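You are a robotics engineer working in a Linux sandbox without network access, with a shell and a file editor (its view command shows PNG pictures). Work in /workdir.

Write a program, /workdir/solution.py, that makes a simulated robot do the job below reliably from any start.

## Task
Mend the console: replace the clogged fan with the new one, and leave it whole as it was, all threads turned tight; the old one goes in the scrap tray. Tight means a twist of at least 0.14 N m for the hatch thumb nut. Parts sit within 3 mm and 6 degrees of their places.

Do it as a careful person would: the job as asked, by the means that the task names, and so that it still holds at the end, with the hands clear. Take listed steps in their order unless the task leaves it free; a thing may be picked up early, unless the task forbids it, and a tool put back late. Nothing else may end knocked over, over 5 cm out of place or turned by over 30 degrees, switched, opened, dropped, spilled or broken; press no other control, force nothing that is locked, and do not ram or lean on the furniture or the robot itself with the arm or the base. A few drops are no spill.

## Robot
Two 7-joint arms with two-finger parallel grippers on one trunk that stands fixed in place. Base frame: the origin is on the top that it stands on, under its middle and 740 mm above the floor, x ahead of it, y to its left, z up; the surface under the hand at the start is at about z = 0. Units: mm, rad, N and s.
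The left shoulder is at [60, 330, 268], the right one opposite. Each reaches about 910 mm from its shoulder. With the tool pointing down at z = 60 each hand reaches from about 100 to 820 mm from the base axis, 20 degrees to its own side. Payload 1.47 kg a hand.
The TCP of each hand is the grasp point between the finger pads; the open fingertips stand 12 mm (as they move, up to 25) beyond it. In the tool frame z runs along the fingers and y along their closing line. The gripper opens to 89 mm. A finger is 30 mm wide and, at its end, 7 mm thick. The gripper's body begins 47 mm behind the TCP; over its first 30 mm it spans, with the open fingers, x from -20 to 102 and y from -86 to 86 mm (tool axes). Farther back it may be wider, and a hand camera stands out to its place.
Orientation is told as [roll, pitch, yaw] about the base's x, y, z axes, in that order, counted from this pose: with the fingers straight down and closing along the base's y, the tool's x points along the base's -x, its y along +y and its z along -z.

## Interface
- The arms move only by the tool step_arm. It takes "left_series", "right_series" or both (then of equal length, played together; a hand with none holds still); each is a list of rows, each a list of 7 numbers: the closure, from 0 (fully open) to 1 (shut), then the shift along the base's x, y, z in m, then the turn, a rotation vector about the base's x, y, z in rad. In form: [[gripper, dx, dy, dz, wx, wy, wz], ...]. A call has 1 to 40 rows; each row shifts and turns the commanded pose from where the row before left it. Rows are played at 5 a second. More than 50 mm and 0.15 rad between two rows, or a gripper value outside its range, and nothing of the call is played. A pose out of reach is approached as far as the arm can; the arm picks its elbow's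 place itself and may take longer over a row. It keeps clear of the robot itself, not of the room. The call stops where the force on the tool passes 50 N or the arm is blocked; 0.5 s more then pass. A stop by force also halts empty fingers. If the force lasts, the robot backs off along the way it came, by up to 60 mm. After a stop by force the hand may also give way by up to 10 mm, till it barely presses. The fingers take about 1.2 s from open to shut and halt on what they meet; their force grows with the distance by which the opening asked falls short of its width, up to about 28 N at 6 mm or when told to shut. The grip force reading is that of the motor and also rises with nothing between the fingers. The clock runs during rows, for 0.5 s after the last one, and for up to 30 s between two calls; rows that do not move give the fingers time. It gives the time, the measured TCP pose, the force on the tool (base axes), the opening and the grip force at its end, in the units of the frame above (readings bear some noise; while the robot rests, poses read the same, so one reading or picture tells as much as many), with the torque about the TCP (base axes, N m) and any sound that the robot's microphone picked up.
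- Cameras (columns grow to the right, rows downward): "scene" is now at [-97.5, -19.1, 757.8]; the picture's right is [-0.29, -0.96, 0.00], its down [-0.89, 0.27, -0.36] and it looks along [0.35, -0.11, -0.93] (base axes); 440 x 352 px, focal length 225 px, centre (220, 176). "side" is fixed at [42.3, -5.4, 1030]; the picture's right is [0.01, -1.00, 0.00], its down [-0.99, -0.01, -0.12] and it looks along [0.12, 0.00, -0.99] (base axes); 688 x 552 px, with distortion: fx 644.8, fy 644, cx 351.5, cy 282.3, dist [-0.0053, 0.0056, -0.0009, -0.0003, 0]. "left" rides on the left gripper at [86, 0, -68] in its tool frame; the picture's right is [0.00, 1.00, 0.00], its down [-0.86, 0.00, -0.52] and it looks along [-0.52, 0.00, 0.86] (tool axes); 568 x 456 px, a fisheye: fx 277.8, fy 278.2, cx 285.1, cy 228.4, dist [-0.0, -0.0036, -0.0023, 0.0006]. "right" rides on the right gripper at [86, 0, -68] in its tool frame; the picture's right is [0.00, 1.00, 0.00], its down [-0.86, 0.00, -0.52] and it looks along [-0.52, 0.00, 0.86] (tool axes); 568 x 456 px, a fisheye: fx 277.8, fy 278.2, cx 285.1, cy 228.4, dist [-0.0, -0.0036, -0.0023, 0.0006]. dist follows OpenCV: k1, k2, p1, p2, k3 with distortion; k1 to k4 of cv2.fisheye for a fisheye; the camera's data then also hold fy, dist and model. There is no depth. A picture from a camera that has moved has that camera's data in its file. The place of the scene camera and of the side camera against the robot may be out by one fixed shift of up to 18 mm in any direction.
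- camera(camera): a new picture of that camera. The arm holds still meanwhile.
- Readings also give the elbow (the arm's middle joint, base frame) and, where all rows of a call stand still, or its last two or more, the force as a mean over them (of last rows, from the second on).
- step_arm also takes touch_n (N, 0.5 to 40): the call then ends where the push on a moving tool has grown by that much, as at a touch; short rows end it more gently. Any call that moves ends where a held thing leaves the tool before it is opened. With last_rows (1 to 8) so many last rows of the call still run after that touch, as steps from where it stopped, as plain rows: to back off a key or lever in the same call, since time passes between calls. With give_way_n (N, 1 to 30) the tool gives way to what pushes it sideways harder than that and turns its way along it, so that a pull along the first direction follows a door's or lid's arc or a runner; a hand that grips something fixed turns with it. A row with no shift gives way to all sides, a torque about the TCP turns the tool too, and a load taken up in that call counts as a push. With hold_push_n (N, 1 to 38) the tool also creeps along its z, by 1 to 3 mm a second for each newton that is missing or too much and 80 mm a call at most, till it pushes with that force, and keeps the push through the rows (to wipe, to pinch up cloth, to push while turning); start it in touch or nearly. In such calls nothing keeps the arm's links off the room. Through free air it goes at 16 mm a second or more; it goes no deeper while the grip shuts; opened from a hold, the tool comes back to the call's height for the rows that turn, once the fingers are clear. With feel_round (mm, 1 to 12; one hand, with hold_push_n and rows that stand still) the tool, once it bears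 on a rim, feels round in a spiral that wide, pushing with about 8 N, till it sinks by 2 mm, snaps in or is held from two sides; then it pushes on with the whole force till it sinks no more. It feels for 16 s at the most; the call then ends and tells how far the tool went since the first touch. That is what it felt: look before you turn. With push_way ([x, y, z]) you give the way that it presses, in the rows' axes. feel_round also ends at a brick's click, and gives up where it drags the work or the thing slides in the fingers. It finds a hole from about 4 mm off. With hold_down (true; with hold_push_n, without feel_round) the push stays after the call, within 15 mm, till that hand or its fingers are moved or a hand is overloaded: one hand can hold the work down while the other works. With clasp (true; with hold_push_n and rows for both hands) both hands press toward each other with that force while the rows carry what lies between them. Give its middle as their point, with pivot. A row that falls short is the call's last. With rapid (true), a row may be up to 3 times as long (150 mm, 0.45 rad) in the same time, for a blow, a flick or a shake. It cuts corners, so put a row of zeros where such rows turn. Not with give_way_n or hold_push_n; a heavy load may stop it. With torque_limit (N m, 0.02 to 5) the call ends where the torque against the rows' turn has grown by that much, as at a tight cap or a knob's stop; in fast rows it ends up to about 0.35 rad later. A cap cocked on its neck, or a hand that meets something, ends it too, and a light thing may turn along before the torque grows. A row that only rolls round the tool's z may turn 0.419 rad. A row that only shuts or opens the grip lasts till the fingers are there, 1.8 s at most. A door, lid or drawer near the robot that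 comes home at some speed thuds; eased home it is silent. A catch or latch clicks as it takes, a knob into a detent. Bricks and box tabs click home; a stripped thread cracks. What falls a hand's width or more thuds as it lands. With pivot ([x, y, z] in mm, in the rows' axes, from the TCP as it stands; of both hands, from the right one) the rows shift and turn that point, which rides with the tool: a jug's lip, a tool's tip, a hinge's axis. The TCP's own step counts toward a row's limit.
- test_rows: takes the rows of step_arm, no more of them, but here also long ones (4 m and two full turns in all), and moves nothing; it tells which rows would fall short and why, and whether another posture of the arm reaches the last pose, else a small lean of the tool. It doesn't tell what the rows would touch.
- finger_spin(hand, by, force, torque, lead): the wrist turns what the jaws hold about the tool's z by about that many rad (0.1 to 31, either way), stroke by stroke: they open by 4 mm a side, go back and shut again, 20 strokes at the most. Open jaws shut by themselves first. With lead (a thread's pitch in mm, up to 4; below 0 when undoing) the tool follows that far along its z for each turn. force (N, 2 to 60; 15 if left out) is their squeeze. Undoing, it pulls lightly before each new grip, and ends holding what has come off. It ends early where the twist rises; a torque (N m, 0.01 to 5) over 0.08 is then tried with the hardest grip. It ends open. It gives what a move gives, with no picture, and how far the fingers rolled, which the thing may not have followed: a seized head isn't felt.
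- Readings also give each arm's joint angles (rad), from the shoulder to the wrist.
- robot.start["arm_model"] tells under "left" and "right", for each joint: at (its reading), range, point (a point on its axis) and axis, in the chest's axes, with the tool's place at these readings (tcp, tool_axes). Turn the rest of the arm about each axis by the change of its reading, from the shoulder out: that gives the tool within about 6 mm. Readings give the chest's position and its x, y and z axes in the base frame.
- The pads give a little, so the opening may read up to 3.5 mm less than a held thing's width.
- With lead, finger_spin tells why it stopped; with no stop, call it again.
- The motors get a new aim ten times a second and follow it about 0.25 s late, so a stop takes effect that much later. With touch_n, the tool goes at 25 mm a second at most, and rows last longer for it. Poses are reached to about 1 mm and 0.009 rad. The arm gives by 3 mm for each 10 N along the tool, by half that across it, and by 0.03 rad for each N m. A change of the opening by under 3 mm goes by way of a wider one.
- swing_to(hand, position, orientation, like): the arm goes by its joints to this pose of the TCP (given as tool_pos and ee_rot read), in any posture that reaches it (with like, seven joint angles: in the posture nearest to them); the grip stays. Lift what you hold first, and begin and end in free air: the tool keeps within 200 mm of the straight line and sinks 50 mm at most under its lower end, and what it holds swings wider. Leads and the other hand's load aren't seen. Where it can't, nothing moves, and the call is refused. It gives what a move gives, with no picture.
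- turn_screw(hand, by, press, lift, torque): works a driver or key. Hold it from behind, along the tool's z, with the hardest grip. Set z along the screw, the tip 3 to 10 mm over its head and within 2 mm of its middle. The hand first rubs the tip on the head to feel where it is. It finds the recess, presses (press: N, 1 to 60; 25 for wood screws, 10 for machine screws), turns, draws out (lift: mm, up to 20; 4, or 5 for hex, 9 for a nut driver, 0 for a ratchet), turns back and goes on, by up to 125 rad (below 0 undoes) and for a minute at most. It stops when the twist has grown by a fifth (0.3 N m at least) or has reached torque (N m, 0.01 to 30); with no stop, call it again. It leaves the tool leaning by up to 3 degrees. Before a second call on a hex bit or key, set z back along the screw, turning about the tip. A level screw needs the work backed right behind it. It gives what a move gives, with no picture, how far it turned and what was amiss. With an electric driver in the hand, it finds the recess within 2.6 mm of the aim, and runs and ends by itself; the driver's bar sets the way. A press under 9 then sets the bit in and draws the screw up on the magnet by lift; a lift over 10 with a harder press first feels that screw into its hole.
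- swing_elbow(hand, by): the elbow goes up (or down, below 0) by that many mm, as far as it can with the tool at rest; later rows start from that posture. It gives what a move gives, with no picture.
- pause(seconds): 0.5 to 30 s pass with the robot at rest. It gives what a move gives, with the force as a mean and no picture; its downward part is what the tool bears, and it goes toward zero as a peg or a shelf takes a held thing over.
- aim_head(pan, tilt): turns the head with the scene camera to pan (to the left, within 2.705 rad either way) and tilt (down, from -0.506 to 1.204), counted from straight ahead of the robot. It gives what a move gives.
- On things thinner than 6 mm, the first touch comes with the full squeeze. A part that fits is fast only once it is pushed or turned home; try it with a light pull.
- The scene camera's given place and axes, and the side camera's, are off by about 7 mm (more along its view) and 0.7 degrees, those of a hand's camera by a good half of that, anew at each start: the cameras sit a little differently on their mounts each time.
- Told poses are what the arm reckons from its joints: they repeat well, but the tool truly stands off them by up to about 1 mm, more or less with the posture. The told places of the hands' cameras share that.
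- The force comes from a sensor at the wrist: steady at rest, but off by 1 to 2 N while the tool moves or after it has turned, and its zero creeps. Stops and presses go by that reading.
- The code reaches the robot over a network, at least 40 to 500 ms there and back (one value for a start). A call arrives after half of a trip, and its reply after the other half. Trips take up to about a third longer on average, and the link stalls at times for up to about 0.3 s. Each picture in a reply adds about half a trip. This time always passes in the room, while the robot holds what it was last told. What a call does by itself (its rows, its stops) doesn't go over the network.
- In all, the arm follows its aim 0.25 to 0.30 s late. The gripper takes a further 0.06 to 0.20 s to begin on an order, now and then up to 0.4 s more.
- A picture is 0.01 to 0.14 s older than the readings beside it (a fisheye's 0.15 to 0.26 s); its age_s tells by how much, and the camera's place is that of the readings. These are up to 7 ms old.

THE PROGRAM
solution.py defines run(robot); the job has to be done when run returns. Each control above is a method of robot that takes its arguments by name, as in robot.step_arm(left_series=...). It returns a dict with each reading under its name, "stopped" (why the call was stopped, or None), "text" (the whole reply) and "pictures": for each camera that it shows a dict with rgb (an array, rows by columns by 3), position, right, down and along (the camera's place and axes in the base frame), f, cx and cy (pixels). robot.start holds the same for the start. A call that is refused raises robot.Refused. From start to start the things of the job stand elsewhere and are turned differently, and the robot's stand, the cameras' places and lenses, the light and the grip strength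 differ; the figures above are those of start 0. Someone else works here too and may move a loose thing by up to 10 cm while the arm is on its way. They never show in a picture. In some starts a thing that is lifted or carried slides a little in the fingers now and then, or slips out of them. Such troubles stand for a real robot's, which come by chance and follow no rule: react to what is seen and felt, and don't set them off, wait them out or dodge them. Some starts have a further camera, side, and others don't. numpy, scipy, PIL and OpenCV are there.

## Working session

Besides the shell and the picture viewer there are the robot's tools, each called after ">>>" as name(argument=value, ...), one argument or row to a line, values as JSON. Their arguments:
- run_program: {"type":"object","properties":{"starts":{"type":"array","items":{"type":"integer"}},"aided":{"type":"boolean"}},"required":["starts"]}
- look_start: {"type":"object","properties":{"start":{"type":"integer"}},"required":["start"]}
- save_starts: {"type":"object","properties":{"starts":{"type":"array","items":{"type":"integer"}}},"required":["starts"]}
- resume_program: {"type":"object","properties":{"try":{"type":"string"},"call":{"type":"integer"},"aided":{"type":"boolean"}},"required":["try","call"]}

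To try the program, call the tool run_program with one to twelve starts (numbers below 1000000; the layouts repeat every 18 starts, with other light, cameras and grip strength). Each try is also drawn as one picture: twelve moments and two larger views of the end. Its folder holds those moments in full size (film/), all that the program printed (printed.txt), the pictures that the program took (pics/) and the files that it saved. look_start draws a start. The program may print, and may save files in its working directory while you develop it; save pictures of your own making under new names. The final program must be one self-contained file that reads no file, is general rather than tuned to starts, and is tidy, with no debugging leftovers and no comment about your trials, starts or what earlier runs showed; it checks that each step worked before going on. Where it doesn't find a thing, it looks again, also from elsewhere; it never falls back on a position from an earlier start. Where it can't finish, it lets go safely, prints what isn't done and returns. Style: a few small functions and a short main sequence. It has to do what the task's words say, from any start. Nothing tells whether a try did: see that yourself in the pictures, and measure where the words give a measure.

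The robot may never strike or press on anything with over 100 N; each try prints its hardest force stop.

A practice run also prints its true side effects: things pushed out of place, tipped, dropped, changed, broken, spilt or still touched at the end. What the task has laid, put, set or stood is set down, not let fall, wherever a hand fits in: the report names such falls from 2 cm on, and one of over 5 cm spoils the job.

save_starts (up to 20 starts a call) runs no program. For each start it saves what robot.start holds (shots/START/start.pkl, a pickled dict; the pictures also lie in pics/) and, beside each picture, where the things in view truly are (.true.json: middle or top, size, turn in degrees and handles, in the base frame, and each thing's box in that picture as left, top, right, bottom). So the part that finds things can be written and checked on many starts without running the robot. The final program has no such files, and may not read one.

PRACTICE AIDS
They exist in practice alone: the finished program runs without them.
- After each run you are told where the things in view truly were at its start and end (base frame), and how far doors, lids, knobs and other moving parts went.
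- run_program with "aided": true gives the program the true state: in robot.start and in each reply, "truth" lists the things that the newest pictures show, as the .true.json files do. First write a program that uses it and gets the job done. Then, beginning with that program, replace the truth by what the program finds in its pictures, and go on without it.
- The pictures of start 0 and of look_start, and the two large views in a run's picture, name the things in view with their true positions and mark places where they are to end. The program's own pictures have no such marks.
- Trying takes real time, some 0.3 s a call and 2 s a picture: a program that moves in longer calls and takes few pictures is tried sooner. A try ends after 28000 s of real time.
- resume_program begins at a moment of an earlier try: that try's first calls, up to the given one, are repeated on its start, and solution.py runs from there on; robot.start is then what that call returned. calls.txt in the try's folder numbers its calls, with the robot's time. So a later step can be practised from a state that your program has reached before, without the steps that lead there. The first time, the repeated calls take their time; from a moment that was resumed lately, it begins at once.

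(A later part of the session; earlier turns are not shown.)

```bash
cd /workdir/dev; cat b_geo.py b_mod.py
```

```text
"""Mend the console: swap its clogged fan for the new one and close it up again.

The left hand does the work, guided by its own camera. Lengths are in mm and poses are
4 x 4 matrices in the base frame. A thing's origin is the middle of its underside.
"""
import re
from contextlib import suppress
from copy import copy
from dataclasses import dataclass
from functools import cache
from itertools import chain, cycle, islice, product

import cv2
import numpy as np
from numpy.linalg import inv, norm
from scipy.optimize import least_squares
from scipy.spatial.transform import Rotation
from scipy.stats import gmean


# ---------------------------------------------------------------- poses

def frame(position=(0, 0, 0), turn=(0, 0, 0)):
    pose = np.eye(4)
    pose[:3, :3], pose[:3, 3] = Rotation.from_rotvec(turn).as_matrix(), position
    return pose


def spin(angle):
    return frame(turn=(0, 0, angle))


def raised(pose, height):
    return frame((0, 0, height)) @ pose


def at_height(pose, z):
    return raised(pose, z - pose[2, 3])


def turn_of(pose):
    return Rotation.from_matrix(pose[:3, :3]).as_rotvec()


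def yaw_of(pose):
    return np.arctan2(pose[1, 0] - pose[0, 1], pose[0, 0] + pose[1, 1])


def tilt_of(pose):
    return np.arccos(min(pose[2, 2], 1.0))


def level(pose):
    return frame(pose[:3, 3], (0, 0, yaw_of(pose)))


def distance(one, other):
    return norm((one - other)[:3, 3])


def apply(pose, points):
    return np.asarray(points) @ pose[:3, :3].T + pose[:3, 3]


def wrap(angle, period=2 * np.pi):
    return (angle + period / 2) % period - period / 2


def grid(xs, ys, zs):
    return np.stack(np.meshgrid(xs, ys, zs, indexing="ij"), -1).reshape(-1, 3).astype(float)


def patch(half):
    """Points all over a rectangle round the origin."""
    return grid(*(np.linspace(-h, h, int(h / 4) + 2) for h in half), [0])

# ---------------------------------------------------------------- the things

EDGE = np.dtype([(name, float, 3) for name in ("at", "along", "out", "face", "colour")] + [("side", float, 2), ("feature", int)])
# The step in log colour that is expected from an outline's inside to its outside.
ANY, DARK, BLACK, LIGHT = (0, 0, 0), (0.33, 0.33, 0.33), (0.06, 0.06, 0.06), (-0.33, -0.33, -0.33)
WARM, RED, BLUE = (-0.6, 0, 0.6), (-0.7, 0.7, 0), (1, 0, -0.3)
SIDES = np.array([(1, 0), (-1, 0), (0, 1), (0, -1)])
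# An edge counts while the cosine between the normal of its face and the way to the camera is in its range.
ALWAYS, NEAR, FAR, GRAZING = (-1, 1), (0, 1), (-1, 0), (-0.13, 0.13)
QUARTER, ROUND = np.pi / 2, np.pi / 6


@dataclass(eq=False)
class Thing:
    name: str
    edges: np.ndarray
    blocks: list             # its shape from above: (half sizes, centre, height), later ones in place of earlier ones
    period: float            # the turn after which it looks the same
    width: float = 0         # between the fingers, which close along its y
    grip_height: float = 0   # of the TCP over its underside
    support: "Thing" = None  # what it belongs on,
    seat: np.ndarray = None  # its place there,
    lead_in: float = 0       # and how far over that place it meets its pins or studs
    tint: tuple = None       # points on its top, and weights under which their log colour is over 1
    pose: np.ndarray = None  # where it was last seen or put
    toppled: float = 0       # how far a nut is tilted in that pose
    last_seen: tuple = None  # where a nut was before it was taken, and views of the scene then
    tight: bool = False
    lost: bool = False       # it fell, or is not where it was

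    @property
    def home(self):
        return self.support.pose @ self.seat

    @property
    def kind(self):
        return self.name.split()[-1]

    @property
    def is_nut(self):
        return self.kind == "nut"

    @property
    def half(self):
        return np.array(self.blocks[0][0])

    @property
    def hull(self):
        """Points all round it, a little outside."""
        boxes = [patch(np.add(half, 2)) + (*centre, z) for half, centre, height in self.blocks for z in (0, height)]
        return apply(self.pose, np.concatenate(boxes))

    def heights(self, points):
        """How high it reaches under these points."""
        local = apply(inv(level(self.pose)), points)[:, :2]
        heights = np.full(len(points), -np.inf)
        for half, centre, height in self.blocks:
            inside = (np.abs(local - centre) < half).all(1)
            heights[inside] = self.pose[2, 3] + height + local[inside] @ (inv(level(self.pose)) @ self.pose)[2, :2]
        return heights

    @property
    def is_lying(self):
        return 0 < self.toppled < np.pi

    def turns(self):
        """The turns about the vertical that leave it the same to the fingers."""
        return [spin(angle) for angle in np.arange(0, 6.28, np.pi if self.is_lying else self.period)]


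def outline(points, outwards, z, colour, side):
    return np.array([((x, y, z), (-b, a, 0), (a, b, 0), (a, b, 0), colour, side, 0) for (x, y), (a, b) in zip(points, outwards)], EDGE)


def ring(radius, z, colour, centre=(0, 0), count=24, side=ALWAYS):
    outwards = np.array([(np.cos(a), np.sin(a)) for a in np.arange(count) * 2 * np.pi / count])
    return outline(centre + radius * outwards, outwards, z, colour, side)


def rectangle(half, z, colour, centre=(0, 0), step=4, corner=3, side=ALWAYS):
    points, outwards = [], []
    for out in SIDES:
        span = np.abs(out[::-1]) @ half - corner
        for s in np.linspace(-span, span, int(2 * span / step) + 1) if span > 0 else ():
            points.append(centre + out * half + s * out[::-1])
            outwards.append(out)
    return outline(points, outwards, z, colour, side)


def silhouette(half, height, colour):
    return np.r_[rectangle(half, height, colour, side=FAR), rectangle(half, 0, colour, side=NEAR)]


def corner_holes(z):
    return np.concatenate([ring(2, z, DARK, (x, y), 4) for x in (-20, 20) for y in (-20, 20)])


def by_side(edges):
    return [edges[edges["out"][:, :2] @ out > 0] for out in SIDES]


def features(*groups):
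    """Edges in groups, each of which has to be seen for a sighting to count."""
    for number, edges in enumerate(groups):
        edges["feature"] = number
    return np.concatenate(groups)


def block(half_x, half_y, height, x=0, y=0):
    return (half_x, half_y), (x, y), height


def make_board():
    return Thing("board", rectangle((120, 380), 6, WARM, step=12), [block(120, 380, 6)], np.pi)


def make_tray():
    outside = np.r_[rectangle((55, 65), 27.3, RED, (0, 0), 8, 10, FAR), rectangle((54, 64), 0, RED, (0, 0), 8, 10, NEAR)]
    return Thing("scrap tray", features(*by_side(outside)), [block(55, 65, 28), block(49, 59, 4)], np.pi)


def make_console():
    """Its origin lies under the middle of the fan well."""
    well, button = rectangle((57.8, 64), 68, DARK, step=6), ring(6.8, 67.5, WARM, (-60, -130))
    vents, rim = rectangle((46.125, 25.125), 68, DARK, (15, -115), 6, 1.125), rectangle((85, 130), 68, ANY, (0, -30), 10, 18, FAR)
    edges = features(well, np.r_[button, vents], rim)
    studs = [block(5, 5, 82, 0, y) for y in (-75, 75)]
    pins = [block(4, 4, 54, x, -x) for x in (-20, 20)]
    return Thing("console", edges, [block(85, 130, 68, 0, -30), block(57.5, 64, 16), block(25, 25, 28),
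                                    block(10, 10, 76, -60, -130), *studs, *pins], 2 * np.pi)


def make_hatch(console):
    slots = np.concatenate([rectangle((51.125, 16.125), 3, DARK, (0, y), 5, 1.125) for y in (-38, 38)])
    return Thing("hatch", features(rectangle((87.8, 65.7), 3, ANY, step=5, corner=4), *by_side(slots)),
                 [block(88, 66, 3), block(34, 14, 19)], np.pi, 28, 29.5, console, frame((0, 0, 68), (0, 0, QUARTER)), 14)


def altered(edges, **fields):
    for name, value in fields.items():
        edges[name] = value
    return edges


def barrel(radius, low, high):
    """The side of a cylinder, wherever it is seen from: its upper rim, its lower rim and its flanks."""
    flanks = [ring(radius, z, LIGHT, side=GRAZING) for z in np.arange(low + 1.2, high - 0.5, 2)]
    rims = [altered(ring(radius - 1, z, LIGHT, side=(0.1, 1)), out=(0, 0, way)) for z, way in ((high, 1), (low, -1))]
    return *rims, altered(np.concatenate(flanks), along=(0, 0, 1))


def lying_nut(tilt, height):
    """The edges of a nut that lies with its top tilted toward -x and the middle of its head at that height."""
    _, foot, collar = barrel(5.7, -0.5, 5)
    foot["face"] = 0.8 * foot["face"] - (0, 0, 0.6)  # the head hides it from above
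    holes = [altered(ring(2.8, z, DARK, count=8, side=(0.4, 1)), face=(0, 0, way)) for z, way in ((17, 1), (0, -1))]
    top, turn = altered(ring(10, 17, ANY, side=(0.7, 1)), face=(0, 0, 1)), frame(turn=(0, -tilt, 0))
    edges = features(*barrel(10.4, 5.8, 17), np.r_[foot, collar], np.concatenate(holes), top)
    altered(edges, **{name: apply(turn, edges[name]) for name in ("along", "out", "face")})
    return altered(edges, at=apply(turn, edges["at"] - (0, 0, 11.5)) + (4, 0, height))


def round_nut(radius, height):
    """The edges of a nut that stands on either end: its hole, and the rim of its head at that height."""
    return features(ring(2.8, 17, BLACK, count=12), ring(radius, height, ANY))


def nut_attitudes():
    """The ways a nut can rest, as (tilt, edges, heading): upright, upside down, leaning on its collar, or on its side."""
    lying = [(tilt, lying_nut(tilt, height)) for tilt, height in ((0.86, 13), (QUARTER, 11))]
    upright = [(0, round_nut(10.05, 17), 0), (np.pi, round_nut(10.5, 11.5), 0)]
    return upright + [(*attitude, heading) for attitude in lying for heading in np.arange(24) * np.pi / 12]


def make_nut(hatch, x):
    return Thing("thumb nut", round_nut(10.05, 17), [block(11, 11, 17)], ROUND, 22, 26.5, hatch, frame((x, 0, 3)), 11)


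def make_filter(console):
    panes = [rectangle((10, 10), 12.4, BLUE, (x, y), 4, 2) for x in (-11, 11) for y in (-11, 11)]
    return Thing("dust filter", features(*panes), [block(25, 25, 12)], QUARTER, 50, 28.1, console, frame((0, 0, 55)), 5)


def make_duct(console):
    edges = features(silhouette((28.5, 28.5), 15.6, ANY), ring(22.4, 12, ANY), corner_holes(12))
    return Thing("air duct", edges, [block(28.6, 28.6, 16), block(26, 26, 12)], QUARTER, 57.2, 23.6, console, frame((0, 0, 43)), 11,
                 tint=(grid((-23, 23), (-15, 15), [13]), (2, 0, -2)))


def make_clogged_fan(tray):
    edges = features(rectangle((25, 25), 15, ANY), np.r_[ring(23.5, 15, DARK), corner_holes(15)], ring(9.9, 14.5, LIGHT))
    return Thing("clogged fan", edges, [block(25, 25, 15)], QUARTER, 50, 24.6, tray, frame((0, 0, 4)), 50)


def make_new_fan(console):
    edges = features(np.r_[silhouette((25.1, 25.1), 14.9, DARK), corner_holes(15)], ring(8, 14.5, LIGHT, count=32))
    return Thing("new fan", edges, [block(25, 25, 15)], QUARTER, 50, 24.6, console, frame((0, 0, 28)), 26,
                 tint=(grid((-3, 3), (-3, 3), [14.5]), (-3, 3, 0)))


def finger_outline(opening, side):
    """Points on one finger and its linkage, in the hand's frame: z up, the camera toward -x."""
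    tip = 30 - 55 * np.sqrt(1 - ((opening / 2 - 9) / 55) ** 2)
    section = [(0, 72), (0, 0), (7, 0), (12, 8), (13, 36), *np.linspace((18, 42), (47, 72), 7)]
    return np.array([(x, side * (opening / 2 + y), tip + z) for y, z in section for x in np.linspace(-16, 16, 7)])
```

```bash
cd /workdir/dev; cat b_vis.py
```

```text
# ---------------------------------------------------------------- seeing

GAMMA = 2.2
TILE = 40  # a nut looks much the same all over a square this wide
# How far a fit may move a pose: along and about its x, y and z.
FREE = np.array([20, 20, 20, 0.5, 0.5, 0.5])
UPRIGHT = np.array([20, 20, 5, 0.002, 0.002, 0.5])
RESTING = np.array([20, 20, 0.05, 0.001, 0.001, 0.5])
STAYING = np.array([1, 1, 0.05, 0.001, 0.001, 0.02])


class View:
    """A picture of the hand's fisheye camera, and where it was taken from."""

    def __init__(self, picture, hand_pose, mount):
        self.hand_pose, self.pose, self.lens = hand_pose, hand_pose @ mount, picture
        self.rgb = np.asarray(picture["rgb"], np.float32)
        self.clear = np.zeros(self.rgb.shape[:2], np.uint8)
        cv2.circle(self.clear[8:-8, 8:-8], (int(picture["cx"]) - 8, int(picture["cy"]) - 8), int(picture["f"]), 1, -1)

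    def project(self, points):
        x, y, z = np.moveaxis(apply(inv(self.pose), points), -1, 0)
        radius = np.hypot(x, y) + 1e-9
        angle = np.arctan2(radius, z)
        scale = angle * np.polyval([*self.lens["dist"][::-1], 1], angle ** 2) / radius
        return np.stack([self.lens["f"] * scale * x + self.lens["cx"], self.lens["fy"] * scale * y + self.lens["cy"]], -1)

    def sample(self, pixels):
        return cv2.remap(self.rgb, pixels.astype(np.float32), None, cv2.INTER_CUBIC, borderMode=cv2.BORDER_REPLICATE).clip(0)

    def without(self, bodies):
        """This view less what lies behind these bodies, each given by points all round it."""
        view = copy(self)
        view.clear = self.clear.copy()
        for points in bodies:
            cv2.fillConvexPoly(view.clear, cv2.convexHull(self.project(points).astype(np.int32)), 0)
        return view

    def shows(self, pixels):
        column, row = np.moveaxis(pixels.astype(int).clip(0, np.array(self.clear.shape[::-1]) - 1), -1, 0)
        return self.clear[row, column] > 0


def contrast(step, colour):
    """How strongly a step in log colour is of the expected kind; of any kind where colour is ANY."""
    return np.where(np.any(colour, -1), (step * colour).sum(-1), 0.4 * norm(step, axis=-1))


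def adjust(misfits, pose, leeway, softness, start=np.zeros(6)):
    """The step from pose, within leeway, that makes misfits(pose) least, with little weight on stray edges."""
    def residuals(x):
        errors = misfits(pose @ frame(x[:3], x[3:]))
        return np.r_[np.sign(errors) * np.sqrt(np.log1p((errors / softness) ** 2)), x / leeway]
    return start + least_squares(lambda x: residuals(start + x), np.zeros(6), x_scale=FREE / 20, max_nfev=12).x


def facing(view, edges, pose):
    """The edges that count from where the camera is."""
    towards = apply(inv(pose), view.pose[:3, 3]) - edges["at"]
    cosines = (towards * edges["face"]).sum(1) / norm(towards, axis=1)
    return edges[(edges["side"][:, 0] <= cosines) & (cosines <= edges["side"][:, 1])]


class Sighting:
    """A thing's edges fitted to one view. The score, from 0 to 1, tells how well all its features bear the pose out."""

    def __init__(self, view, edges, guess, leeway):
        expected = facing(view, edges, guess)
        self.edges = expected[view.shows(view.project(apply(guess, expected["at"])))]
        self.view, self.pose, self.score, step = view, guess, 0.0, np.zeros(6)
        self.hidden = len(self.edges) < max(24, len(expected) / 5)
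        if self.hidden:
            return
        for reach in (4, 2, 1, 1):
            self.trace(reach)
            step = adjust(self.misfits, guess, leeway, 0.25 + reach / 4, step)
            self.pose = guess @ frame(step[:3], step[3:])
        borne_out = self.strength * (np.abs(self.misfits(self.pose)) < 0.8)
        sums, counts = np.bincount(self.edges["feature"], borne_out), np.bincount(self.edges["feature"])
        self.score = gmean(((sums + 1) / (counts + 1.5))[counts > 0])

    def trace(self, reach):
        """Seek each edge in the picture, within reach (px) of where the pose puts it."""
        edges, view = self.edges, self.view
        pixel, ahead, outside = (view.project(apply(self.pose, edges["at"] + 0.2 * way)) for way in (0, edges["along"], edges["out"]))
        along = (ahead - pixel) / norm(ahead - pixel, axis=1, keepdims=True)
        self.normal = along[:, ::-1] * (1, -1)
        self.normal *= np.sign(((outside - pixel) * self.normal).sum(1, keepdims=True))
        offsets = np.arange(-reach - 1.5, reach + 1.6, 0.5)
        rungs = pixel[:, None] + offsets[:, None] * self.normal[:, None]
        is_hue = edges["colour"].any(1) & (edges["colour"].sum(1) == 0)
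        power = np.where(is_hue, 1, GAMMA)[:, None, None]  # brightness is blurred as linear light, hue as it is stored
        light = (np.mean([view.sample(rungs + shift * along[:, None]) for shift in (-1, 0, 1)], 0) + 8) ** power
        outer, inner = light[:, 4:] + light[:, 3:-1], light[:, 1:-3] + light[:, :-4]
        gain = contrast((outer - inner) / (outer + inner).mean(1, keepdims=True) * GAMMA / power, edges["colour"][:, None])
        peaks = (gain[:, 1:-1] >= gain[:, :-2]) & (gain[:, 1:-1] > gain[:, 2:])
        rating = np.where(peaks, gain[:, 1:-1] / (1 + (offsets[3:-3] / (reach + 1)) ** 2), 0)
        best = rating.argmax(1)
        before, peak, after = (gain[np.arange(len(edges)), best + k] for k in range(3))
        offset = offsets[3:-3][best] + 0.25 * (before - after) / np.minimum(before - 2 * peak + after, -1e-6)
        self.strength = np.clip(peak / 0.06 - 0.4, 0, 1) * (rating.max(1) > 0)
        self.pixel = pixel + np.where(self.strength > 0, offset, 0)[:, None] * self.normal

    def misfits(self, pose):
        offsets = self.view.project(apply(pose, self.edges["at"])) - self.pixel
        return (offsets * self.normal).sum(1) * np.sqrt(self.strength)


class Plan:
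    """A view laid out in cells on a plane, to match edges of up to that radius within extent of its middle."""

    def __init__(self, view, plane, extent, radius, cell):
        self.plane, self.cell, self.rim, self.span = plane, cell, int(radius / cell) + 1, 2 * int(extent / cell) + 1
        axis = (np.arange(self.span + 2 * self.rim) - self.span // 2 - self.rim) * cell
        pixels = view.project(apply(plane, grid(axis, axis, [0]))).reshape(len(axis), -1, 2)
        image = cv2.GaussianBlur(np.log(view.sample(pixels) + 16), (0, 0), 0.9)
        self.slopes, self.responses = np.gradient(image, axis=(0, 1)) * view.shows(pixels)[..., None], {}

    def response(self, colour, sector):
        """How well each cell shows an edge of that colour which faces that way."""
        if (colour, sector) not in self.responses:
            (dx, dy), cos, sin = self.slopes, np.cos(sector * np.pi / 12), np.sin(sector * np.pi / 12)
            across, along = (contrast(slope, np.array(colour)) for slope in (cos * dx + sin * dy, cos * dy - sin * dx))
            self.responses[colour, sector] = np.float32((across - np.abs(along) / 2) / (np.abs(across) + np.abs(along) + 0.03))
        return self.responses[colour, sector]

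    def match(self, edges, turn):
        """How well the edges, so turned, match at each cell."""
        cells = np.rint(apply(spin(turn), edges["at"])[:, :2] / self.cell).astype(int).clip(-self.rim, self.rim) + self.rim
        sectors = np.rint((np.arctan2(edges["out"][:, 1], edges["out"][:, 0]) + turn) * 12 / np.pi).astype(int) % 24
        return sum(self.response(tuple(colour), sector)[i:i + self.span, j:j + self.span]
                   for (i, j), sector, colour in zip(cells.tolist(), sectors.tolist(), edges["colour"].tolist())) / len(edges)

    def pose(self, index, turn):
        return self.plane @ frame((*(np.array(index) - self.span // 2) * self.cell, 0), (0, 0, turn))


def scan(view, edges, near, extent, angle, cell, count):
    """The best matches of the top edges within extent and angle of near, in its own plane: (rating, pose) each."""
    lift = frame((0, 0, edges["at"][:, 2].max()))
    edges = edges[edges["at"][:, 2] > lift[2, 3] - 4.5]
    radius = norm(edges["at"][:, :2], axis=1).max()
    plan, turns = Plan(view, near @ lift, extent, radius, cell), np.linspace(-angle, angle, 2 * int(angle * radius / cell / 1.5) + 3)
    ratings = np.array([plan.match(edges, turn) for turn in turns])
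    best, best_turn = ratings.max(0), turns[ratings.argmax(0)]
    peaks = sorted(map(tuple, np.argwhere(best == cv2.dilate(best, np.ones((7, 7))))), key=lambda peak: -best[peak])
    return [(best[peak], plan.pose(peak, best_turn[peak]) @ inv(lift)) for peak in peaks[:count]]


def has_tint(view, thing, pose):
    if not thing.tint:
        return True
    points, weights = thing.tint
    return np.log(view.sample(view.project(apply(pose, points))[None])[0] + 16).mean(0) @ weights > 1


def best_of(sightings):
    return max(sightings, key=lambda found: found.score)


def flattened(view, edges, pose, height):
    """The edges as the camera sees them against a plane at that height."""
    edges = facing(view, edges, pose)
    rays = apply(inv(pose), view.pose[:3, 3]) - edges["at"]
    for name, z in (("at", height), ("along", 0), ("out", 0)):
        edges[name] -= (edges[name][:, 2:] - z) * rays / rays[:, 2:]
    across = np.cross(edges["along"], (0, 0, 1))
    return altered(edges, out=across * np.sign((across * edges["out"]).sum(1, keepdims=True)))


def guesses_near(view, edges, near):
    return [pose for _, pose in scan(view, flattened(view, edges, near, edges["at"][:, 2].mean()), near, 12, 0.1, 1, 2)]


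def guesses_in(view, thing, planes, extent, count):
    """Rough poses of a thing, turned any way, in any of these planes; the likeliest come first."""
    cell = np.clip(norm(thing.half) / 20, 1.3, 5)
    matches = [match for plane in planes for match in scan(view, thing.edges, plane, extent, thing.period / 2, cell, count)]
    return [pose for _, pose in sorted(matches, key=lambda match: -match[0])]


def nut_matches(views, tile):
    """For each attitude of a nut, its best match on a tile in all views at once: (rating, tilt, pose)."""
    plans = [Plan(view, raised(tile, 15), TILE / 2, 35, 1) for view in views]
    for tilt, edges, heading in nut_attitudes():
        flats = (flattened(view, edges, tile @ spin(heading), 15) for view in views)
        matches = [plan.match(flat[flat["feature"] == number], heading)
                   for plan, flat in zip(plans, flats) for number in set(flat["feature"])]
        ratings = gmean(np.maximum(matches, 0) + 0.1)
        yield ratings.max(), tilt, raised(plans[0].pose(np.unravel_index(ratings.argmax(), ratings.shape), heading), -15)


def difference(before, after, points):
    """How much two views differ at a raster of points, less what a slight shift or a soft shadow makes."""
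    pixels = [view.project(points) for view in (before, after)]
    old, new = (cv2.GaussianBlur(np.log(view.sample(at) + 16), (0, 0), 0.7) for view, at in zip((before, after), pixels))
    new -= cv2.GaussianBlur((new - old).clip(-0.1, 0.1), (0, 0), 12)
    excess = np.maximum(new - cv2.dilate(old, None), cv2.erode(old, None) - new)
    return (excess - 0.01).clip(0, 0.1).mean(-1) * before.shows(pixels[0]) * after.shows(pixels[1])


def merge(sightings, leeway):
    """The pose that suits sightings from different sides, or None if they don't agree."""
    def misfits(pose):
        return np.concatenate([found.misfits(pose) for found in sightings])
    pose = sightings[-1].pose
    for softness in (8, 1):
        step = adjust(misfits, pose, leeway, softness)
        pose = pose @ frame(step[:3], step[3:])
    return pose if all(np.median(np.abs(found.misfits(pose)[found.strength > 0])) < 0.9 for found in sightings) else None


def fit_mount(sightings, pose, mount):
    """From sightings of one level thing at a known height: how the camera sits on the hand, the thing's pose, and the misfit."""
    def adjusted(x):
        return mount @ frame(x[:3], x[3:6]), pose @ frame((x[6], x[7], 0), (0, 0, x[8]))

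    def misfits(x):
        for found in sightings:
            found.view.pose = found.view.hand_pose @ adjusted(x)[0]
        return np.concatenate([found.misfits(adjusted(x)[1]) for found in sightings])

    x = least_squares(misfits, np.zeros(9), loss="soft_l1", x_scale="jac").x
    return *adjusted(x), np.median(np.abs(misfits(x)))
```

```bash
cd /workdir/dev; cat b_arm.py
```

```text
# ---------------------------------------------------------------- moving

TRAVEL_Z = 135.0     # what hangs from a TCP this high passes over the console
FULL_OPENING = 89.0
SPARE_OPENING = 12.0
NEAREST = 235.0      # an upright hand comes no closer to the foot of its arm
FARTHEST = 690.0
# The undersides of the gripper's body, of its camera and of the box opposite, and the wrist.
BODY = np.r_[patch((22, 55)) + (0, 0, 45), patch((24, 24)) + (-82, 0, 54), patch((14, 28)) + (48, 0, 74),
             np.concatenate([ring(50, z, ANY)["at"] for z in (150, 220, 290)])]


class Trouble(Exception):
    """A step did not work out."""


class Hand:
    """One arm. The hand's frame has its z up along the wrist and the camera on the -x side."""

    def __init__(self, robot, side):
        self.robot, self.side, self.reply, self.closure = robot, side, robot.start, 0.0
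        arm, camera = robot.start["arm_model"][side], robot.start["pictures"][side]
        self.foot, self.sense = np.array(arm["point"][0][:2]), -arm["axis"][0][2]
        axes = Rotation.from_matrix(np.transpose([camera["right"], camera["down"], camera["along"]]))
        self.mount = inv(self.pose) @ frame(camera["position"], axes.as_rotvec())

    def read(self, name):
        return np.array(self.reply[f"{self.side}_{name}"])

    @property
    def pose(self):
        return frame(self.read("tool_pos"), Rotation.from_euler("xyz", self.read("ee_rot")).as_rotvec())

    def radius(self, pose):
        return norm(pose[:2, 3] - self.foot)

    def bearing(self, pose):
        x, y = pose[:2, 3] - self.foot
        return np.arctan2(y, x)

    def roll(self, pose):
        """How far the wrist is rolled from the middle of its range at that pose."""
        return wrap(yaw_of(pose) - np.pi - self.bearing(pose))

    def rows_through(self, goals, step, turn_step=0.145):
        """Rows from here through the goals. Each leg ends in a short row, which lands it more exactly."""
        rows, last, roll = [], self.pose, self.sense * self.read("joint angles")[6]
        for goal in goals:
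            swing, yaw = wrap(self.bearing(goal) - self.bearing(last)), wrap(yaw_of(goal) - yaw_of(last))
            if abs(yaw) > 0.1:  # go round the way that ends in the middle of the wrist's range
                yaw += 2 * np.pi * round((self.roll(goal) - roll + swing - yaw) / (2 * np.pi))
            lean, shift = turn_of(inv(spin(yaw) @ last) @ goal), (goal - last)[:3, 3]
            angle = abs(yaw) + norm(lean)
            count = int(max(norm(shift) / step, angle / turn_step)) + 1
            tail = 1 / max(norm(shift) / 3, angle / 0.03, 1)
            times = np.r_[np.linspace(0, 1 - tail, count + 1), 1] if tail < 0.5 and step > 3 else np.linspace(0, 1, count + 1)
            turns = [spin(yaw * t) @ last @ frame(turn=lean * t) for t in times]
            rows += [[self.closure, *(shift * dt / 1000), *turn_of(b @ inv(a))] for dt, a, b in zip(np.diff(times), turns, turns[1:])]
            last, roll = goal, roll + yaw - swing
        return np.array(rows).tolist()

    def way_to(self, goal):
        """Up to travel height, across and down."""
        up = [at_height(self.pose, TRAVEL_Z)] if self.pose[2, 3] < TRAVEL_Z - 5 else []
        return up + ([at_height(goal, TRAVEL_Z)] if goal[2, 3] < TRAVEL_Z - 5 else []) + [goal]

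    def reaches(self, goal):
        reply = self.robot.test_rows(**{f"{self.side}_series": self.rows_through(self.way_to(goal), 80, 0.3)})
        return "every row is in reach" in reply["text"]

    def play(self, rows, **options):
        """Tells whether the rows ran to their end."""
        for first in range(0, len(rows), 40):
            self.reply = self.robot.step_arm(**{f"{self.side}_series": rows[first:first + 40]}, **options)
            if self.reply["stopped"]:
                return False
        return True

    def still(self, count):
        return [[self.closure, 0, 0, 0, 0, 0, 0]] * count

    def command(self, name, **arguments):
        self.reply = getattr(self.robot, name)(hand=self.side, **arguments)
        return self.reply["text"]

    def travel(self, goal):
        if not self.play(self.rows_through(self.way_to(goal), 40) + self.still(2)):
            raise Trouble(f"the arm was stopped: {self.reply['stopped']}")
        x, y = self.read("elbow")[:2] - self.foot
        if abs(y * np.cos(self.bearing(goal)) - x * np.sin(self.bearing(goal))) > 50:
            self.command("swing_elbow", by=200)

    def feel(self, *goals, force=4, step=2.5):
        """Move gently through the goals. Tells whether it got there without a touch."""
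        return self.play(self.rows_through(goals, step), touch_n=force)

    def aim_opening(self, width):
        """The fingers go there with the next move."""
        self.closure = float(np.clip(1 - width / FULL_OPENING, 0, 1))

    def set_opening(self, width):
        self.aim_opening(width)
        self.play(self.still(1))

    def look(self):
        view = View(self.robot.camera(camera=self.side)["pictures"][self.side], self.pose, self.mount)
        return view.without(apply(self.pose, finger_outline(self.read("width"), side)) for side in (-1, 1))

    def look_from(self, pose):
        self.travel(pose)
        return self.look()
```

```bash
cd /workdir/dev; sed -n 1,420p b_job.py
```

```text
# ---------------------------------------------------------------- knowing where things are

FAINT, CLEAR = 0.5, 0.68  # the scores from which a sighting counts: where it is expected, and elsewhere
LIKELY, SURE = 0.45, 0.6  # the ratings from which a lost nut is worth a grasp, and from which its attitude is sure
CHANGE = 0.02
LEVELS = (5, 30, 55, 76)  # heights at which a part may come to lie
TILTS = [turn for turn in 0.33 * grid(range(-2, 3), range(-2, 3), [0]) if norm(turn) < 0.8]
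LOOKOUTS = [frame((x, y, z), (0, 0, np.pi)) for x, z in ((315, 300), (380, 230)) for y in (100, -120, 320, -300)]


class Bench:
    """The things of the job, and the hand that looks for them."""

    def __init__(self, hand):
        self.hand, self.held, self.hold, self.lookouts, self.failed_grasps = hand, None, None, cycle(LOOKOUTS), []
        self.board, self.tray, self.console = make_board(), make_tray(), make_console()
        self.hatch, self.filter, self.duct = make_hatch(self.console), make_filter(self.console), make_duct(self.console)
        self.nuts = [make_nut(self.hatch, x) for x in (-75, 75)]
        self.clogged_fan, self.new_fan = make_clogged_fan(self.tray), make_new_fan(self.console)
        self.parts = [self.clogged_fan, self.new_fan, self.duct, self.filter, self.hatch, *self.nuts]

    def others(self, thing):
        return [other for other in (self.board, self.tray, self.console, *self.parts) if other is not thing and other.pose is not None]

    def terrain(self, points, without):
        """How high things reach under these points. The leaflet leans back behind the board."""
        leaflet = 1.9 * (apply(inv(self.board.pose), points)[:, 0] - 130) if self.board.pose is not None else 0
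        return np.max([np.maximum(leaflet, np.zeros(len(points))), *(thing.heights(points) for thing in self.others(without))], 0)

    def has_room(self, hand_pose, part):
        """Whether the gripper is clear of all else when it takes or leaves a part at that pose."""
        fingers = [finger_outline(part.width + spare, side) for spare in (0, SPARE_OPENING + 5) for side in (-1, 1)]
        points = apply(hand_pose, np.concatenate([BODY, *fingers]))
        return (points[:, 2] > self.terrain(points, part)).all()

    def leeway(self, thing):
        return RESTING if thing not in self.parts else UPRIGHT if thing.is_nut else FREE

    def unhidden(self, view, thing):
        """The view less a part's look-alike and what lies over it, or less what stands higher than some other thing."""
        top, height = thing.pose[2, 3] + thing.edges["at"][:, 2].max(), min if thing in self.parts else max
        return view.without(other.hull for other in self.others(thing) if height(other.hull[:, 2]) > top - 1 or other.kind == thing.kind)

    def is_possible(self, view, thing, pose):
        """A part can't be where the colour is wrong, or inside something."""
        return thing not in self.parts or has_tint(view, thing, pose) and self.terrain(pose[None, :3, 3], thing)[0] < pose[2, 3] + 20

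    def tilted_planes(self, view, part):
        """Planes in which a part may lean on something, in tiles all over the near ground of a view."""
        for x, y, z in grid(range(-140, 141, 70), range(-140, 141, 70), LEVELS):
            tile = frame((*apply(view.hand_pose, (x - 50, y, 0))[:2], z + 6), (0, 0, yaw_of(part.pose)))
            ground = self.terrain(apply(tile, patch((60, 60))), part)
            if ground.min() - 15 < z < ground.max() + 30 and view.shows(view.project(tile[:3, 3])):
                yield from (tile @ frame(turn=tilt) for tilt in TILTS)

    def guesses(self, view, thing):
        """Poses to try, ever farther afield, each lot with the score that it needs."""
        def likeliest(poses):
            possible = (pose for pose in poses if self.is_possible(view, thing, pose))
            return [guess for pose in islice(possible, 12) for guess in guesses_near(view, thing.edges, pose)]

        yield FAINT, [thing.pose]
        yield FAINT, guesses_near(view, thing.edges, thing.pose)
        if thing.is_nut:  # too small to be told from other things in one view
            return
        levels = LEVELS if thing in self.parts else [thing.pose[2, 3]]
        planes = [frame((*view.hand_pose[:2, 3], z), (0, 0, yaw_of(thing.pose))) for z in levels]
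        yield CLEAR, likeliest(guesses_in(view, thing, planes, 1.3 * (view.pose[2, 3] - levels[0]), 6))
        if thing in self.parts and self.board.pose is not None:
            yield CLEAR, likeliest(guesses_in(view, thing, self.tilted_planes(view, thing), 36, 1))

    def sight(self, view, thing):
        """Seek a thing in a view and note where it is. Gives the sighting, or None."""
        view, best = self.unhidden(view, thing), None
        for least, guesses in self.guesses(view, thing):
            for guess in guesses:
                found = Sighting(view, thing.edges, guess, self.leeway(thing))
                if found.score > max(least, best.score if best else 0) and self.is_possible(view, thing, found.pose):
                    best = found
            if best and best.score > CLEAR:
                break
        thing.pose = best.pose if best else thing.pose
        return best

    def confirm(self, view, thing):
        """Make sure, as far as a view shows it, that a thing is where it was."""
        found = Sighting(self.unhidden(view, thing), thing.edges, thing.pose, STAYING)
        if found.score < FAINT and not found.hidden:
            raise Trouble(f"the {thing.name} is no longer where it was")
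        thing.pose = found.pose

    def viewpoint(self, pose, angle, height=85):
        """An upright hand over that pose, rolled by angle, and drawn back as far as the arm needs."""
        hand = self.hand
        back = max(0, NEAREST + 10 - hand.radius(pose)) / max(np.cos(angle), 0.7)
        above = frame((*pose[:2, 3], max(TRAVEL_Z, pose[2, 3] + height)), (0, 0, hand.bearing(pose) + np.pi + angle))
        viewpoint = above @ frame((-back, 0, 0))
        while not self.has_room(viewpoint, self.duct):
            viewpoint = raised(viewpoint, 20)
        return viewpoint

    def search(self, thing):
        """Look for a thing round where it was, and then all over the table."""
        spot = at_height(thing.pose, 0)
        places = ((0, -0.8, 220), (0, 0.8, 220), (100, 0, 150), (-100, 0, 150)) if spot[:2, 3].any() else ()
        nearby = [self.viewpoint(frame((0, y, 0)) @ spot, angle, height) for y, angle, height in places]
        for lookout in chain(nearby, islice(self.lookouts, len(LOOKOUTS))):
            if self.sight(self.hand.look_from(lookout), thing):
                return
        raise Trouble(f"the {thing.name} is nowhere to be seen")

    def locate(self, thing):
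        """Find a thing exactly: in two close views, from different sides, that agree. Gives the last view."""
        last, thing.lost = None, True
        for angle in (0.6, -0.6, 0.6, -0.6, -1.5, -0.4, 1.5, 0.4):
            view = self.hand.look_from(self.viewpoint(thing.pose, angle))
            found = self.sight(view, thing)
            if found and last and (pose := merge([last, found], self.leeway(thing))) is not None:
                thing.pose, thing.lost = self.settled(thing, pose) if thing in self.parts else level(pose), False
                return view
            if not found and not thing.is_nut:
                self.search(thing)
            last = found
        raise Trouble(f"the {thing.name} could not be made out clearly")

    def overview(self):
        """Two views of the console and all round it."""
        self.hand.aim_opening(FULL_OPENING)
        return [self.hand.look_from(self.viewpoint(self.console.pose @ frame((0, y, 0)), angle, 250)) for y, angle in ((-130, -0.6), (30, 0.6))]

    def changes(self, nut):
        """Points all over the board, and how plainly (0 to 1) something has come there since the nut was last in view."""
        points = apply(self.board.pose, grid(np.arange(-150, 150, 1.5), np.arange(-400, 400, 1.5), [0]))
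        points[:, 2] = self.terrain(points, nut) + 10
        raster, (was_at, before) = points.reshape(200, -1, 3), nut.last_seen
        change = sum(difference(old, new, raster) for old, new in zip(before, self.overview()))
        change = cv2.GaussianBlur(change * (norm(raster[..., :2] - was_at[:2, 3], axis=-1) > 22), (0, 0), 4)
        return points, change.ravel() / CHANGE

    def nut_candidates(self, nut, spot):
        """How a nut may rest round a spot, by two views of it: (rating, tilt, pose) each."""
        twins = [other.hull for other in self.nuts if other is not nut]
        over = frame((*spot[:2], min(self.terrain(spot[None], nut)[0], 80)))
        views = [self.hand.look_from(self.viewpoint(over, angle)).without(twins) for angle in (0.6, -0.6)]
        for middle in spot + TILE * grid(range(-2, 3), range(-2, 3), [0]):
            levels, counts = np.unique(self.terrain(middle + patch((TILE / 2, TILE / 2)), nut).round(), return_counts=True)
            for rating, tilt, pose in chain(*(nut_matches(views, frame((*middle[:2], z))) for z in levels[counts > 8])):
                if rating > 0.2 and pose[0, 3] > 115 and abs(np.median(self.terrain(apply(pose, patch((8, 8))), nut)) - pose[2, 3]) < 4:
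                    yield rating, tilt, pose

    def find_nut(self, nut):
        """Seek a lost nut where the scene has changed, where it was, and all round the console. Tells whether it surely stands."""
        points, change = self.changes(nut)

        def merit(match):
            return match[0] + 0.2 * min(1, change[norm(points - match[2][:3, 3], axis=1).argmin()])

        sweep = apply(self.console.pose, grid((-50, 70), range(-240, 121, 120), [0]))
        for spot in (points[change.argmax()], nut.pose[:3, 3], *sweep):
            best = max(self.nut_candidates(nut, spot), key=merit, default=None)
            if best and merit(best) > LIKELY:
                rating, nut.toppled, nut.pose = best
                return rating > SURE and not nut.toppled
        raise Trouble("the thumb nut is nowhere to be seen")

    def settled(self, part, pose):
        """The pose, set exactly level if it lies flat on something."""
        for z in (part.home[2, 3], self.terrain(pose[None, :3, 3], part)[0]):
            if abs(pose[2, 3] - z) < 1.8 and tilt_of(pose) < 0.06:
                return at_height(level(pose), z)
        return pose

    def calibrate(self):
        """Find the hatch of the closed console and calibrate the camera on it. Gives a view from high over it."""
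        hand, hatch, sightings = self.hand, self.hatch, []
        hatch.pose = frame((0, 0, 74))
        self.search(hatch)
        for y, angle, height in ((0, 0, 220), (0, -2, 95), (-70, 0, 95), (70, 0, 95), (0, 2, 95)):
            sightings.append(self.sight(hand.look_from(self.viewpoint(frame((0, y, 0)) @ hatch.pose, angle, height)), hatch))
        if not all(sightings):
            raise Trouble("the hatch went out of sight")
        mount, hatch.pose, misfit = fit_mount(sightings, at_height(level(hatch.pose), 74), hand.mount)
        if misfit > 0.4:
            raise Trouble("the views of the hatch don't agree")
        hand.mount = mount
        return sightings[0].view

    def survey(self):
        """Find everything."""
        view, hatch, console = self.calibrate(), self.hatch, self.console
        ways_round = (hatch.pose @ turn @ inv(hatch.seat) for turn in hatch.turns())
        console.pose = max(ways_round, key=lambda pose: Sighting(view.without([hatch.hull]), console.edges, pose, RESTING).score)
        for part in (self.duct, self.filter, hatch, *self.nuts):
            part.pose = part.home
        self.clogged_fan.pose = self.new_fan.home
        for thing, z in ((self.board, 0), (self.tray, 6), (self.new_fan, 6)):
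            thing.pose = frame((0, 0, z))
            if not self.sight(view, thing):
                self.search(thing)
        self.locate(self.tray)
        self.locate(self.new_fan)


# ---------------------------------------------------------------- handling parts

# How a hand may stand to a part: its lean, and a skew that the closing fingers will take out.
SLANTS = [(0, 0), *product((-0.2, 0.2, -0.35, 0.35, -0.5, 0.5, -0.65, 0.65), (0, -0.17, 0.17))]
MARGINS = (25, 12, 6)  # left free round a part that is set down
TIPPING = (-0.35, 1.1)  # the leans between which a toppled nut is tipped
START_ROLL = 1.5   # leaves the wrist room for its strokes on a nut
THREAD = 6.5       # how far over its seat a nut meets its thread
TIGHT_TORQUE, LEAST_TORQUE = 0.3, 0.2


def first_workable(bench, part, hand_poses):
    """The first of these poses at which the hand has room and which the arm reaches, or None."""
    hand = bench.hand
    roomy = (pose for pose in hand_poses if abs(hand.roll(pose)) < 2.7 and bench.has_room(pose, part))
    return next(filter(hand.reaches, islice(roomy, 40)), None)


def is_on_stud(part):
    return part.is_nut and norm((part.pose - part.home)[:2, 3]) < 4


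def stance(part, lean, extra=0):
    """The pose of a leaning hand on a part, with the fingertips just clear of the ground or that much higher."""
    return frame((0, 0, 8 + extra + 15 * abs(np.sin(lean))), (0, lean, 0)) @ frame((0, 0, part.grip_height - 8))


def plan_grasp(bench, part):
    """The plainest grasp that works: square to the part, with the wrist away from the arm's foot, and not one that has failed."""
    hand, choices = bench.hand, []
    best_lean = TIPPING[0] if part.toppled else 0
    best_roll = 0 if part.toppled or not part.is_nut else -START_ROLL if is_on_stud(part) else START_ROLL
    for turn, (lean, skew), extra in product(part.turns(), SLANTS, (0, 4)):
        grasp = part.pose @ turn @ spin(skew) @ stance(part, lean, extra)
        slant = 4 * abs(lean - best_lean) + 6 * abs(skew) + extra / 4 + tilt_of(grasp)
        twist = 0.2 * abs(hand.roll(grasp) - best_roll) + abs(yaw_of(turn)) * part.is_lying
        cramp = max(0, 200 - hand.radius(grasp @ frame((0, 0, 200)))) / 15
        failures = sum(distance(grasp, failed) < 10 and norm(turn_of(inv(grasp) @ failed)) < 0.1 for failed in bench.failed_grasps)
        choices.append((slant + twist + cramp + 3 * failures, grasp))
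    grasp = first_workable(bench, part, (grasp for _, grasp in sorted(choices, key=lambda choice: choice[0])))
    if grasp is None:
        raise Trouble(f"the {part.name} lies where the fingers can't take it")
    return grasp


def grip(bench, part):
    """Close the fingers on a part that has just been found. Gives its pose in the hand's frame."""
    hand = bench.hand
    hand.aim_opening(part.width + SPARE_OPENING)
    grasp = plan_grasp(bench, part)
    hold = inv(grasp) @ part.pose
    bench.failed_grasps.append(grasp)  # until it has worked
    hand.travel(raised(grasp, 60))
    if not part.lost:
        bench.confirm(hand.look(), part)
    grasp = part.pose @ inv(hold)
    hand.play(hand.rows_through([raised(grasp, 30)], 20))
    hand.feel(grasp, force=5, step=4)
    if hand.pose[2, 3] > grasp[2, 3] + 2:
        raise Trouble(f"the fingers did not get down to the {part.name}")
    hand.set_opening(0)
    if abs(hand.read("width") - part.width) > (8 if part.lost else 3.5):
        raise Trouble(f"the fingers did not close on the {part.name}")
    hold[[0, 2], 3] = apply(inv(hand.pose), part.pose[:3, 3])[[0, 2]]
    return hold


def take(bench, part):
    """Grip a part, undo it if it is on its stud, and lift it. A toppled nut will be tipped as it is set down."""
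    hand, hold = bench.hand, grip(bench, part)
    if is_on_stud(part):
        unscrew(hand, part)
    if part.toppled:
        hold = inv(stance(part, min(part.toppled - np.arcsin(hand.pose[2, 0]), TIPPING[1])))
    bench.held, bench.hold = part, hold
    if not hand.feel(raised(hand.pose, 28), force=8, step=4):
        raise Trouble(f"the {part.name} did not come up")
    bench.failed_grasps.pop()


def unscrew(hand, nut):
    nut.tight = False
    if not any("come off" in hand.command("finger_spin", by=-31, lead=-1) for _ in range(6)):
        raise Trouble("the thumb nut does not come off")
    hand.aim_opening(0)


def screw_tight(hand, nut, seated_z):
    """Turn until the nut has twice borne the twist, the second time with the fingertips well clear of the hatch."""
    borne = 0
    for _ in range(9):
        text = hand.command("finger_spin", by=31, lead=1, torque=TIGHT_TORQUE, force=28)
        slipped_at = re.search(r"at about ([\d.]+) N m", text)
        borne += "rose to the torque" in text or bool(slipped_at and float(slipped_at[1]) >= LEAST_TORQUE)
        nut.tight = borne == 2
        if nut.tight:
            return
        if borne or hand.pose[2, 3] < seated_z - 1:
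            hand.feel(at_height(hand.pose, seated_z + 2))


def is_holding(bench):
    return bench.held is not None and abs(bench.hand.read("width") - bench.held.width) < 8


def release(bench):
    """Open the fingers and draw them up."""
    hand = bench.hand
    hand.set_opening(bench.held.width + SPARE_OPENING if bench.held else max(hand.read("width"), 34))
    bench.held = None
    hand.travel(at_height(hand.pose, max(TRAVEL_Z, hand.pose[2, 3])))


def free_places(bench, part):
    """Free places on the board, or for a nut on the console's top. Roomy ones and near ones come first."""
    hand, board = bench.hand, bench.board
    top = bench.console.pose[2, 3] + 68 if part.is_nut else board.pose[2, 3] + 6
    points = apply(board.pose, grid(range(-100, 101, 10), range(-360, 361, 10), [0]))
    spots = [frame((x, y, top)) for x, y, _ in points[np.abs(bench.terrain(points, part) - top) < 1]]
    spots = sorted((spot for spot in spots if NEAREST < hand.radius(spot) < FARTHEST), key=lambda spot: distance(spot, hand.pose))
    yaw = yaw_of(hand.pose @ bench.hold)
    square_yaw = yaw + wrap(yaw_of(board.pose) - yaw, QUARTER)
    for margin, spot, quarters in product(MARGINS, spots, (0, 1, -1, 2)):
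        place = spot @ spin(square_yaw + quarters * QUARTER)
        if bench.terrain(apply(place, patch(part.half + margin)), part).max() < top + 1:
            if bench.terrain(apply(place, patch(np.minimum(part.half, 25) + 8)), part).min() > top - 1:
                yield place


def park(bench, part):
    hand = bench.hand
    goal = first_workable(bench, part, (place @ inv(bench.hold) for place in free_places(bench, part)))
    if goal is None:
        raise Trouble(f"there is no free place for the {part.name}")
    hand.travel(raised(goal, 20))
    if hand.feel(raised(goal, -8)) or not is_holding(bench) or hand.pose[2, 3] > goal[2, 3] + 16:
        raise Trouble(f"the {part.name} did not come down on its place")
    part.pose = goal @ bench.hold
    release(bench)


def measure_hold(bench, view):
    """Measure how the held part sits in the fingers, in which it may have slid."""
    part = bench.held
    along_fingers = 0.02 if part.is_nut else 5  # a nut is too small to tell this from a slide
    leeway = np.r_[np.abs(bench.hold[:3, :3]).T @ (along_fingers, 0.02, 2), 0.005, 0.005, 0.01]
    found = best_of(Sighting(view, part.edges, view.hand_pose @ raised(bench.hold, -slid), leeway) for slid in range(-3, 15, 3))
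    if found.score < FAINT or (part.is_nut and distance(found.pose, view.hand_pose) > part.grip_height + 5):
        raise Trouble(f"the {part.name} sits badly in the fingers")
    part.pose, bench.hold = found.pose, level(inv(view.hand_pose) @ found.pose)


def line_up(bench, part):
    """Bring the held part over its place, if it can the same way round as it was. Gives the pose in which it is to go in."""
    hand, goals = bench.hand, [part.home @ turn @ inv(bench.hold) for turn in part.turns()]
    if part.is_nut:
        goals.sort(key=lambda goal: abs(hand.roll(goal) - START_ROLL))
    goal = first_workable(bench, part, goals)
    if goal is None:
        raise Trouble(f"the hand can't get at the place of the {part.name}")
    turn = inv(part.home) @ goal @ bench.hold
    hand.travel(raised(goal, part.lead_in + 17))
    view = hand.look()
    measure_hold(bench, view)
    bench.confirm(view, part.support)
    return level(part.home @ turn)


def install(bench, part):
    """Lower the held part onto its place, press it home, and screw it tight if it is a nut."""
    hand, place = bench.hand, line_up(bench, part)
    goal = place @ inv(bench.hold)
    stop = raised(goal, THREAD * part.is_nut)
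    hand.feel(raised(goal, part.lead_in + 4), raised(stop, -2))
    feeling = {"feel_round": 3} if hand.pose[2, 3] > stop[2, 3] + 1.5 else {}
    hand.play(hand.still(5), hold_push_n=8, **feeling)
    if hand.pose[2, 3] > stop[2, 3] + 1.5:
        measure_hold(bench, hand.look())
    if not is_holding(bench) or (hand.pose @ bench.hold)[2, 3] > (stop @ inv(goal) @ place)[2, 3] + 1.5:
        raise Trouble(f"the {part.name} did not go down onto its place")
    if part.is_nut:
        screw_tight(hand, part, goal[2, 3])
    part.pose = place
    release(bench)


def is_home(bench, part):
    offset = inv(part.home) @ part.pose
    if part.support is bench.tray:
        return (np.abs(offset[:3, 3]) < (35, 45, 20)).all()
    square = tilt_of(offset) < 0.05 and (part.tight if part.is_nut else abs(wrap(yaw_of(offset), part.period)) < 0.07)
    return square and norm(offset[:2, 3]) < 4 and abs(offset[2, 3]) < 1.8


def let_go(bench):
    """End with an empty hand, clear of everything. What is still held is set down first."""
    hand, part = bench.hand, bench.held
    if part:
        part.lost = True
    if is_holding(bench) and hand.feel(at_height(hand.pose, max(TRAVEL_Z, hand.pose[2, 3] + 4)), force=8, step=4):
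        with suppress(Trouble):
            return park(bench, part)
    if is_holding(bench):
        hand.feel(at_height(hand.pose, 0))
        part.pose = level(hand.pose @ bench.hold)
    elif part:  # it fell somewhere on the way
        part.pose = frame((*(hand.pose - part.pose)[:2, 3] / 2, 0)) @ part.pose
    release(bench)


def persist(bench, step, *things):
    """Do a step, and after a mishap begin it anew."""
    for _ in range(7):
        try:
            return step(bench, *things)
        except (Trouble, bench.hand.robot.Refused) as trouble:
            print(f"Trying again: {trouble}.")
```

```bash
cd /workdir/dev; sed -n '421,$p' b_job.py
```

```text
            let_go(bench)
    raise Trouble("it went wrong too often")


def find(bench, part):
    """Locate a part. A lost nut is first stood upright on the console's dark top, where it is easy to see."""
    if part.is_nut and not part.lost:
        part.last_seen = part.pose, bench.overview()
    for _ in range(7):
        if not (part.is_nut and part.lost) or bench.find_nut(part):
            return bench.locate(part)
        take(bench, part)
        park(bench, part)
    raise Trouble("the thumb nut will not stand upright")


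def set_aside(bench, part):
    find(bench, part)
    take(bench, part)
    park(bench, part)


def put_in_place(bench, part):
    was_lost = part.lost
    bench.locate(part.support)
    find(bench, part)
    if is_home(bench, part) and not was_lost:
        return
    take(bench, part)
    if tilt_of(bench.hold) > 0.02:  # taken at a slant: set it down where it can be taken squarely
        park(bench, part)
        bench.locate(part)
        take(bench, part)
    install(bench, part)
    bench.confirm(bench.locate(part), part.support)
    if not is_home(bench, part):
        raise Trouble(f"the {part.name} does not sit right")


def stow_right_arm(bench):
    """Move the idle arm aside, with the bulge of its shoulder turned away from the work."""
    hand, position, yaw = Hand(bench.hand.robot, "right"), [275, -665, 420], 2.14
    hand.travel(frame(position, (0, 0, yaw)))
    with suppress(hand.robot.Refused):
        hand.command("swing_to", position=position, orientation=[0, 0, yaw], like=[0.3, -0.4, -1, 1.7, -0.3, 1.7, 0.3])


def run(robot):
    bench = Bench(Hand(robot, "left"))
    covers, fans = [*bench.nuts, bench.hatch, bench.filter, bench.duct], [bench.clogged_fan, bench.new_fan]
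    steps = [("move the right arm aside", stow_right_arm), ("find the console, the tray and the new fan", Bench.survey)]
    steps += [(f"take off the {part.name}", set_aside, part) for part in covers]
    steps += [(f"put the {part.name} in its place", put_in_place, part) for part in fans + covers[::-1]]
    steps += [("see that the clogged fan is still in the tray", put_in_place, bench.clogged_fan)]
    try:
        while steps:
            persist(bench, *steps[0][1:])
            steps.pop(0)
        bench.hand.travel(LOOKOUTS[0])
        print("The console is mended.")
    except (Trouble, robot.Refused) as trouble:
        print(f"Stopped, as {trouble}. Not done: " + "; ".join(step[0] for step in steps) + ".")
```

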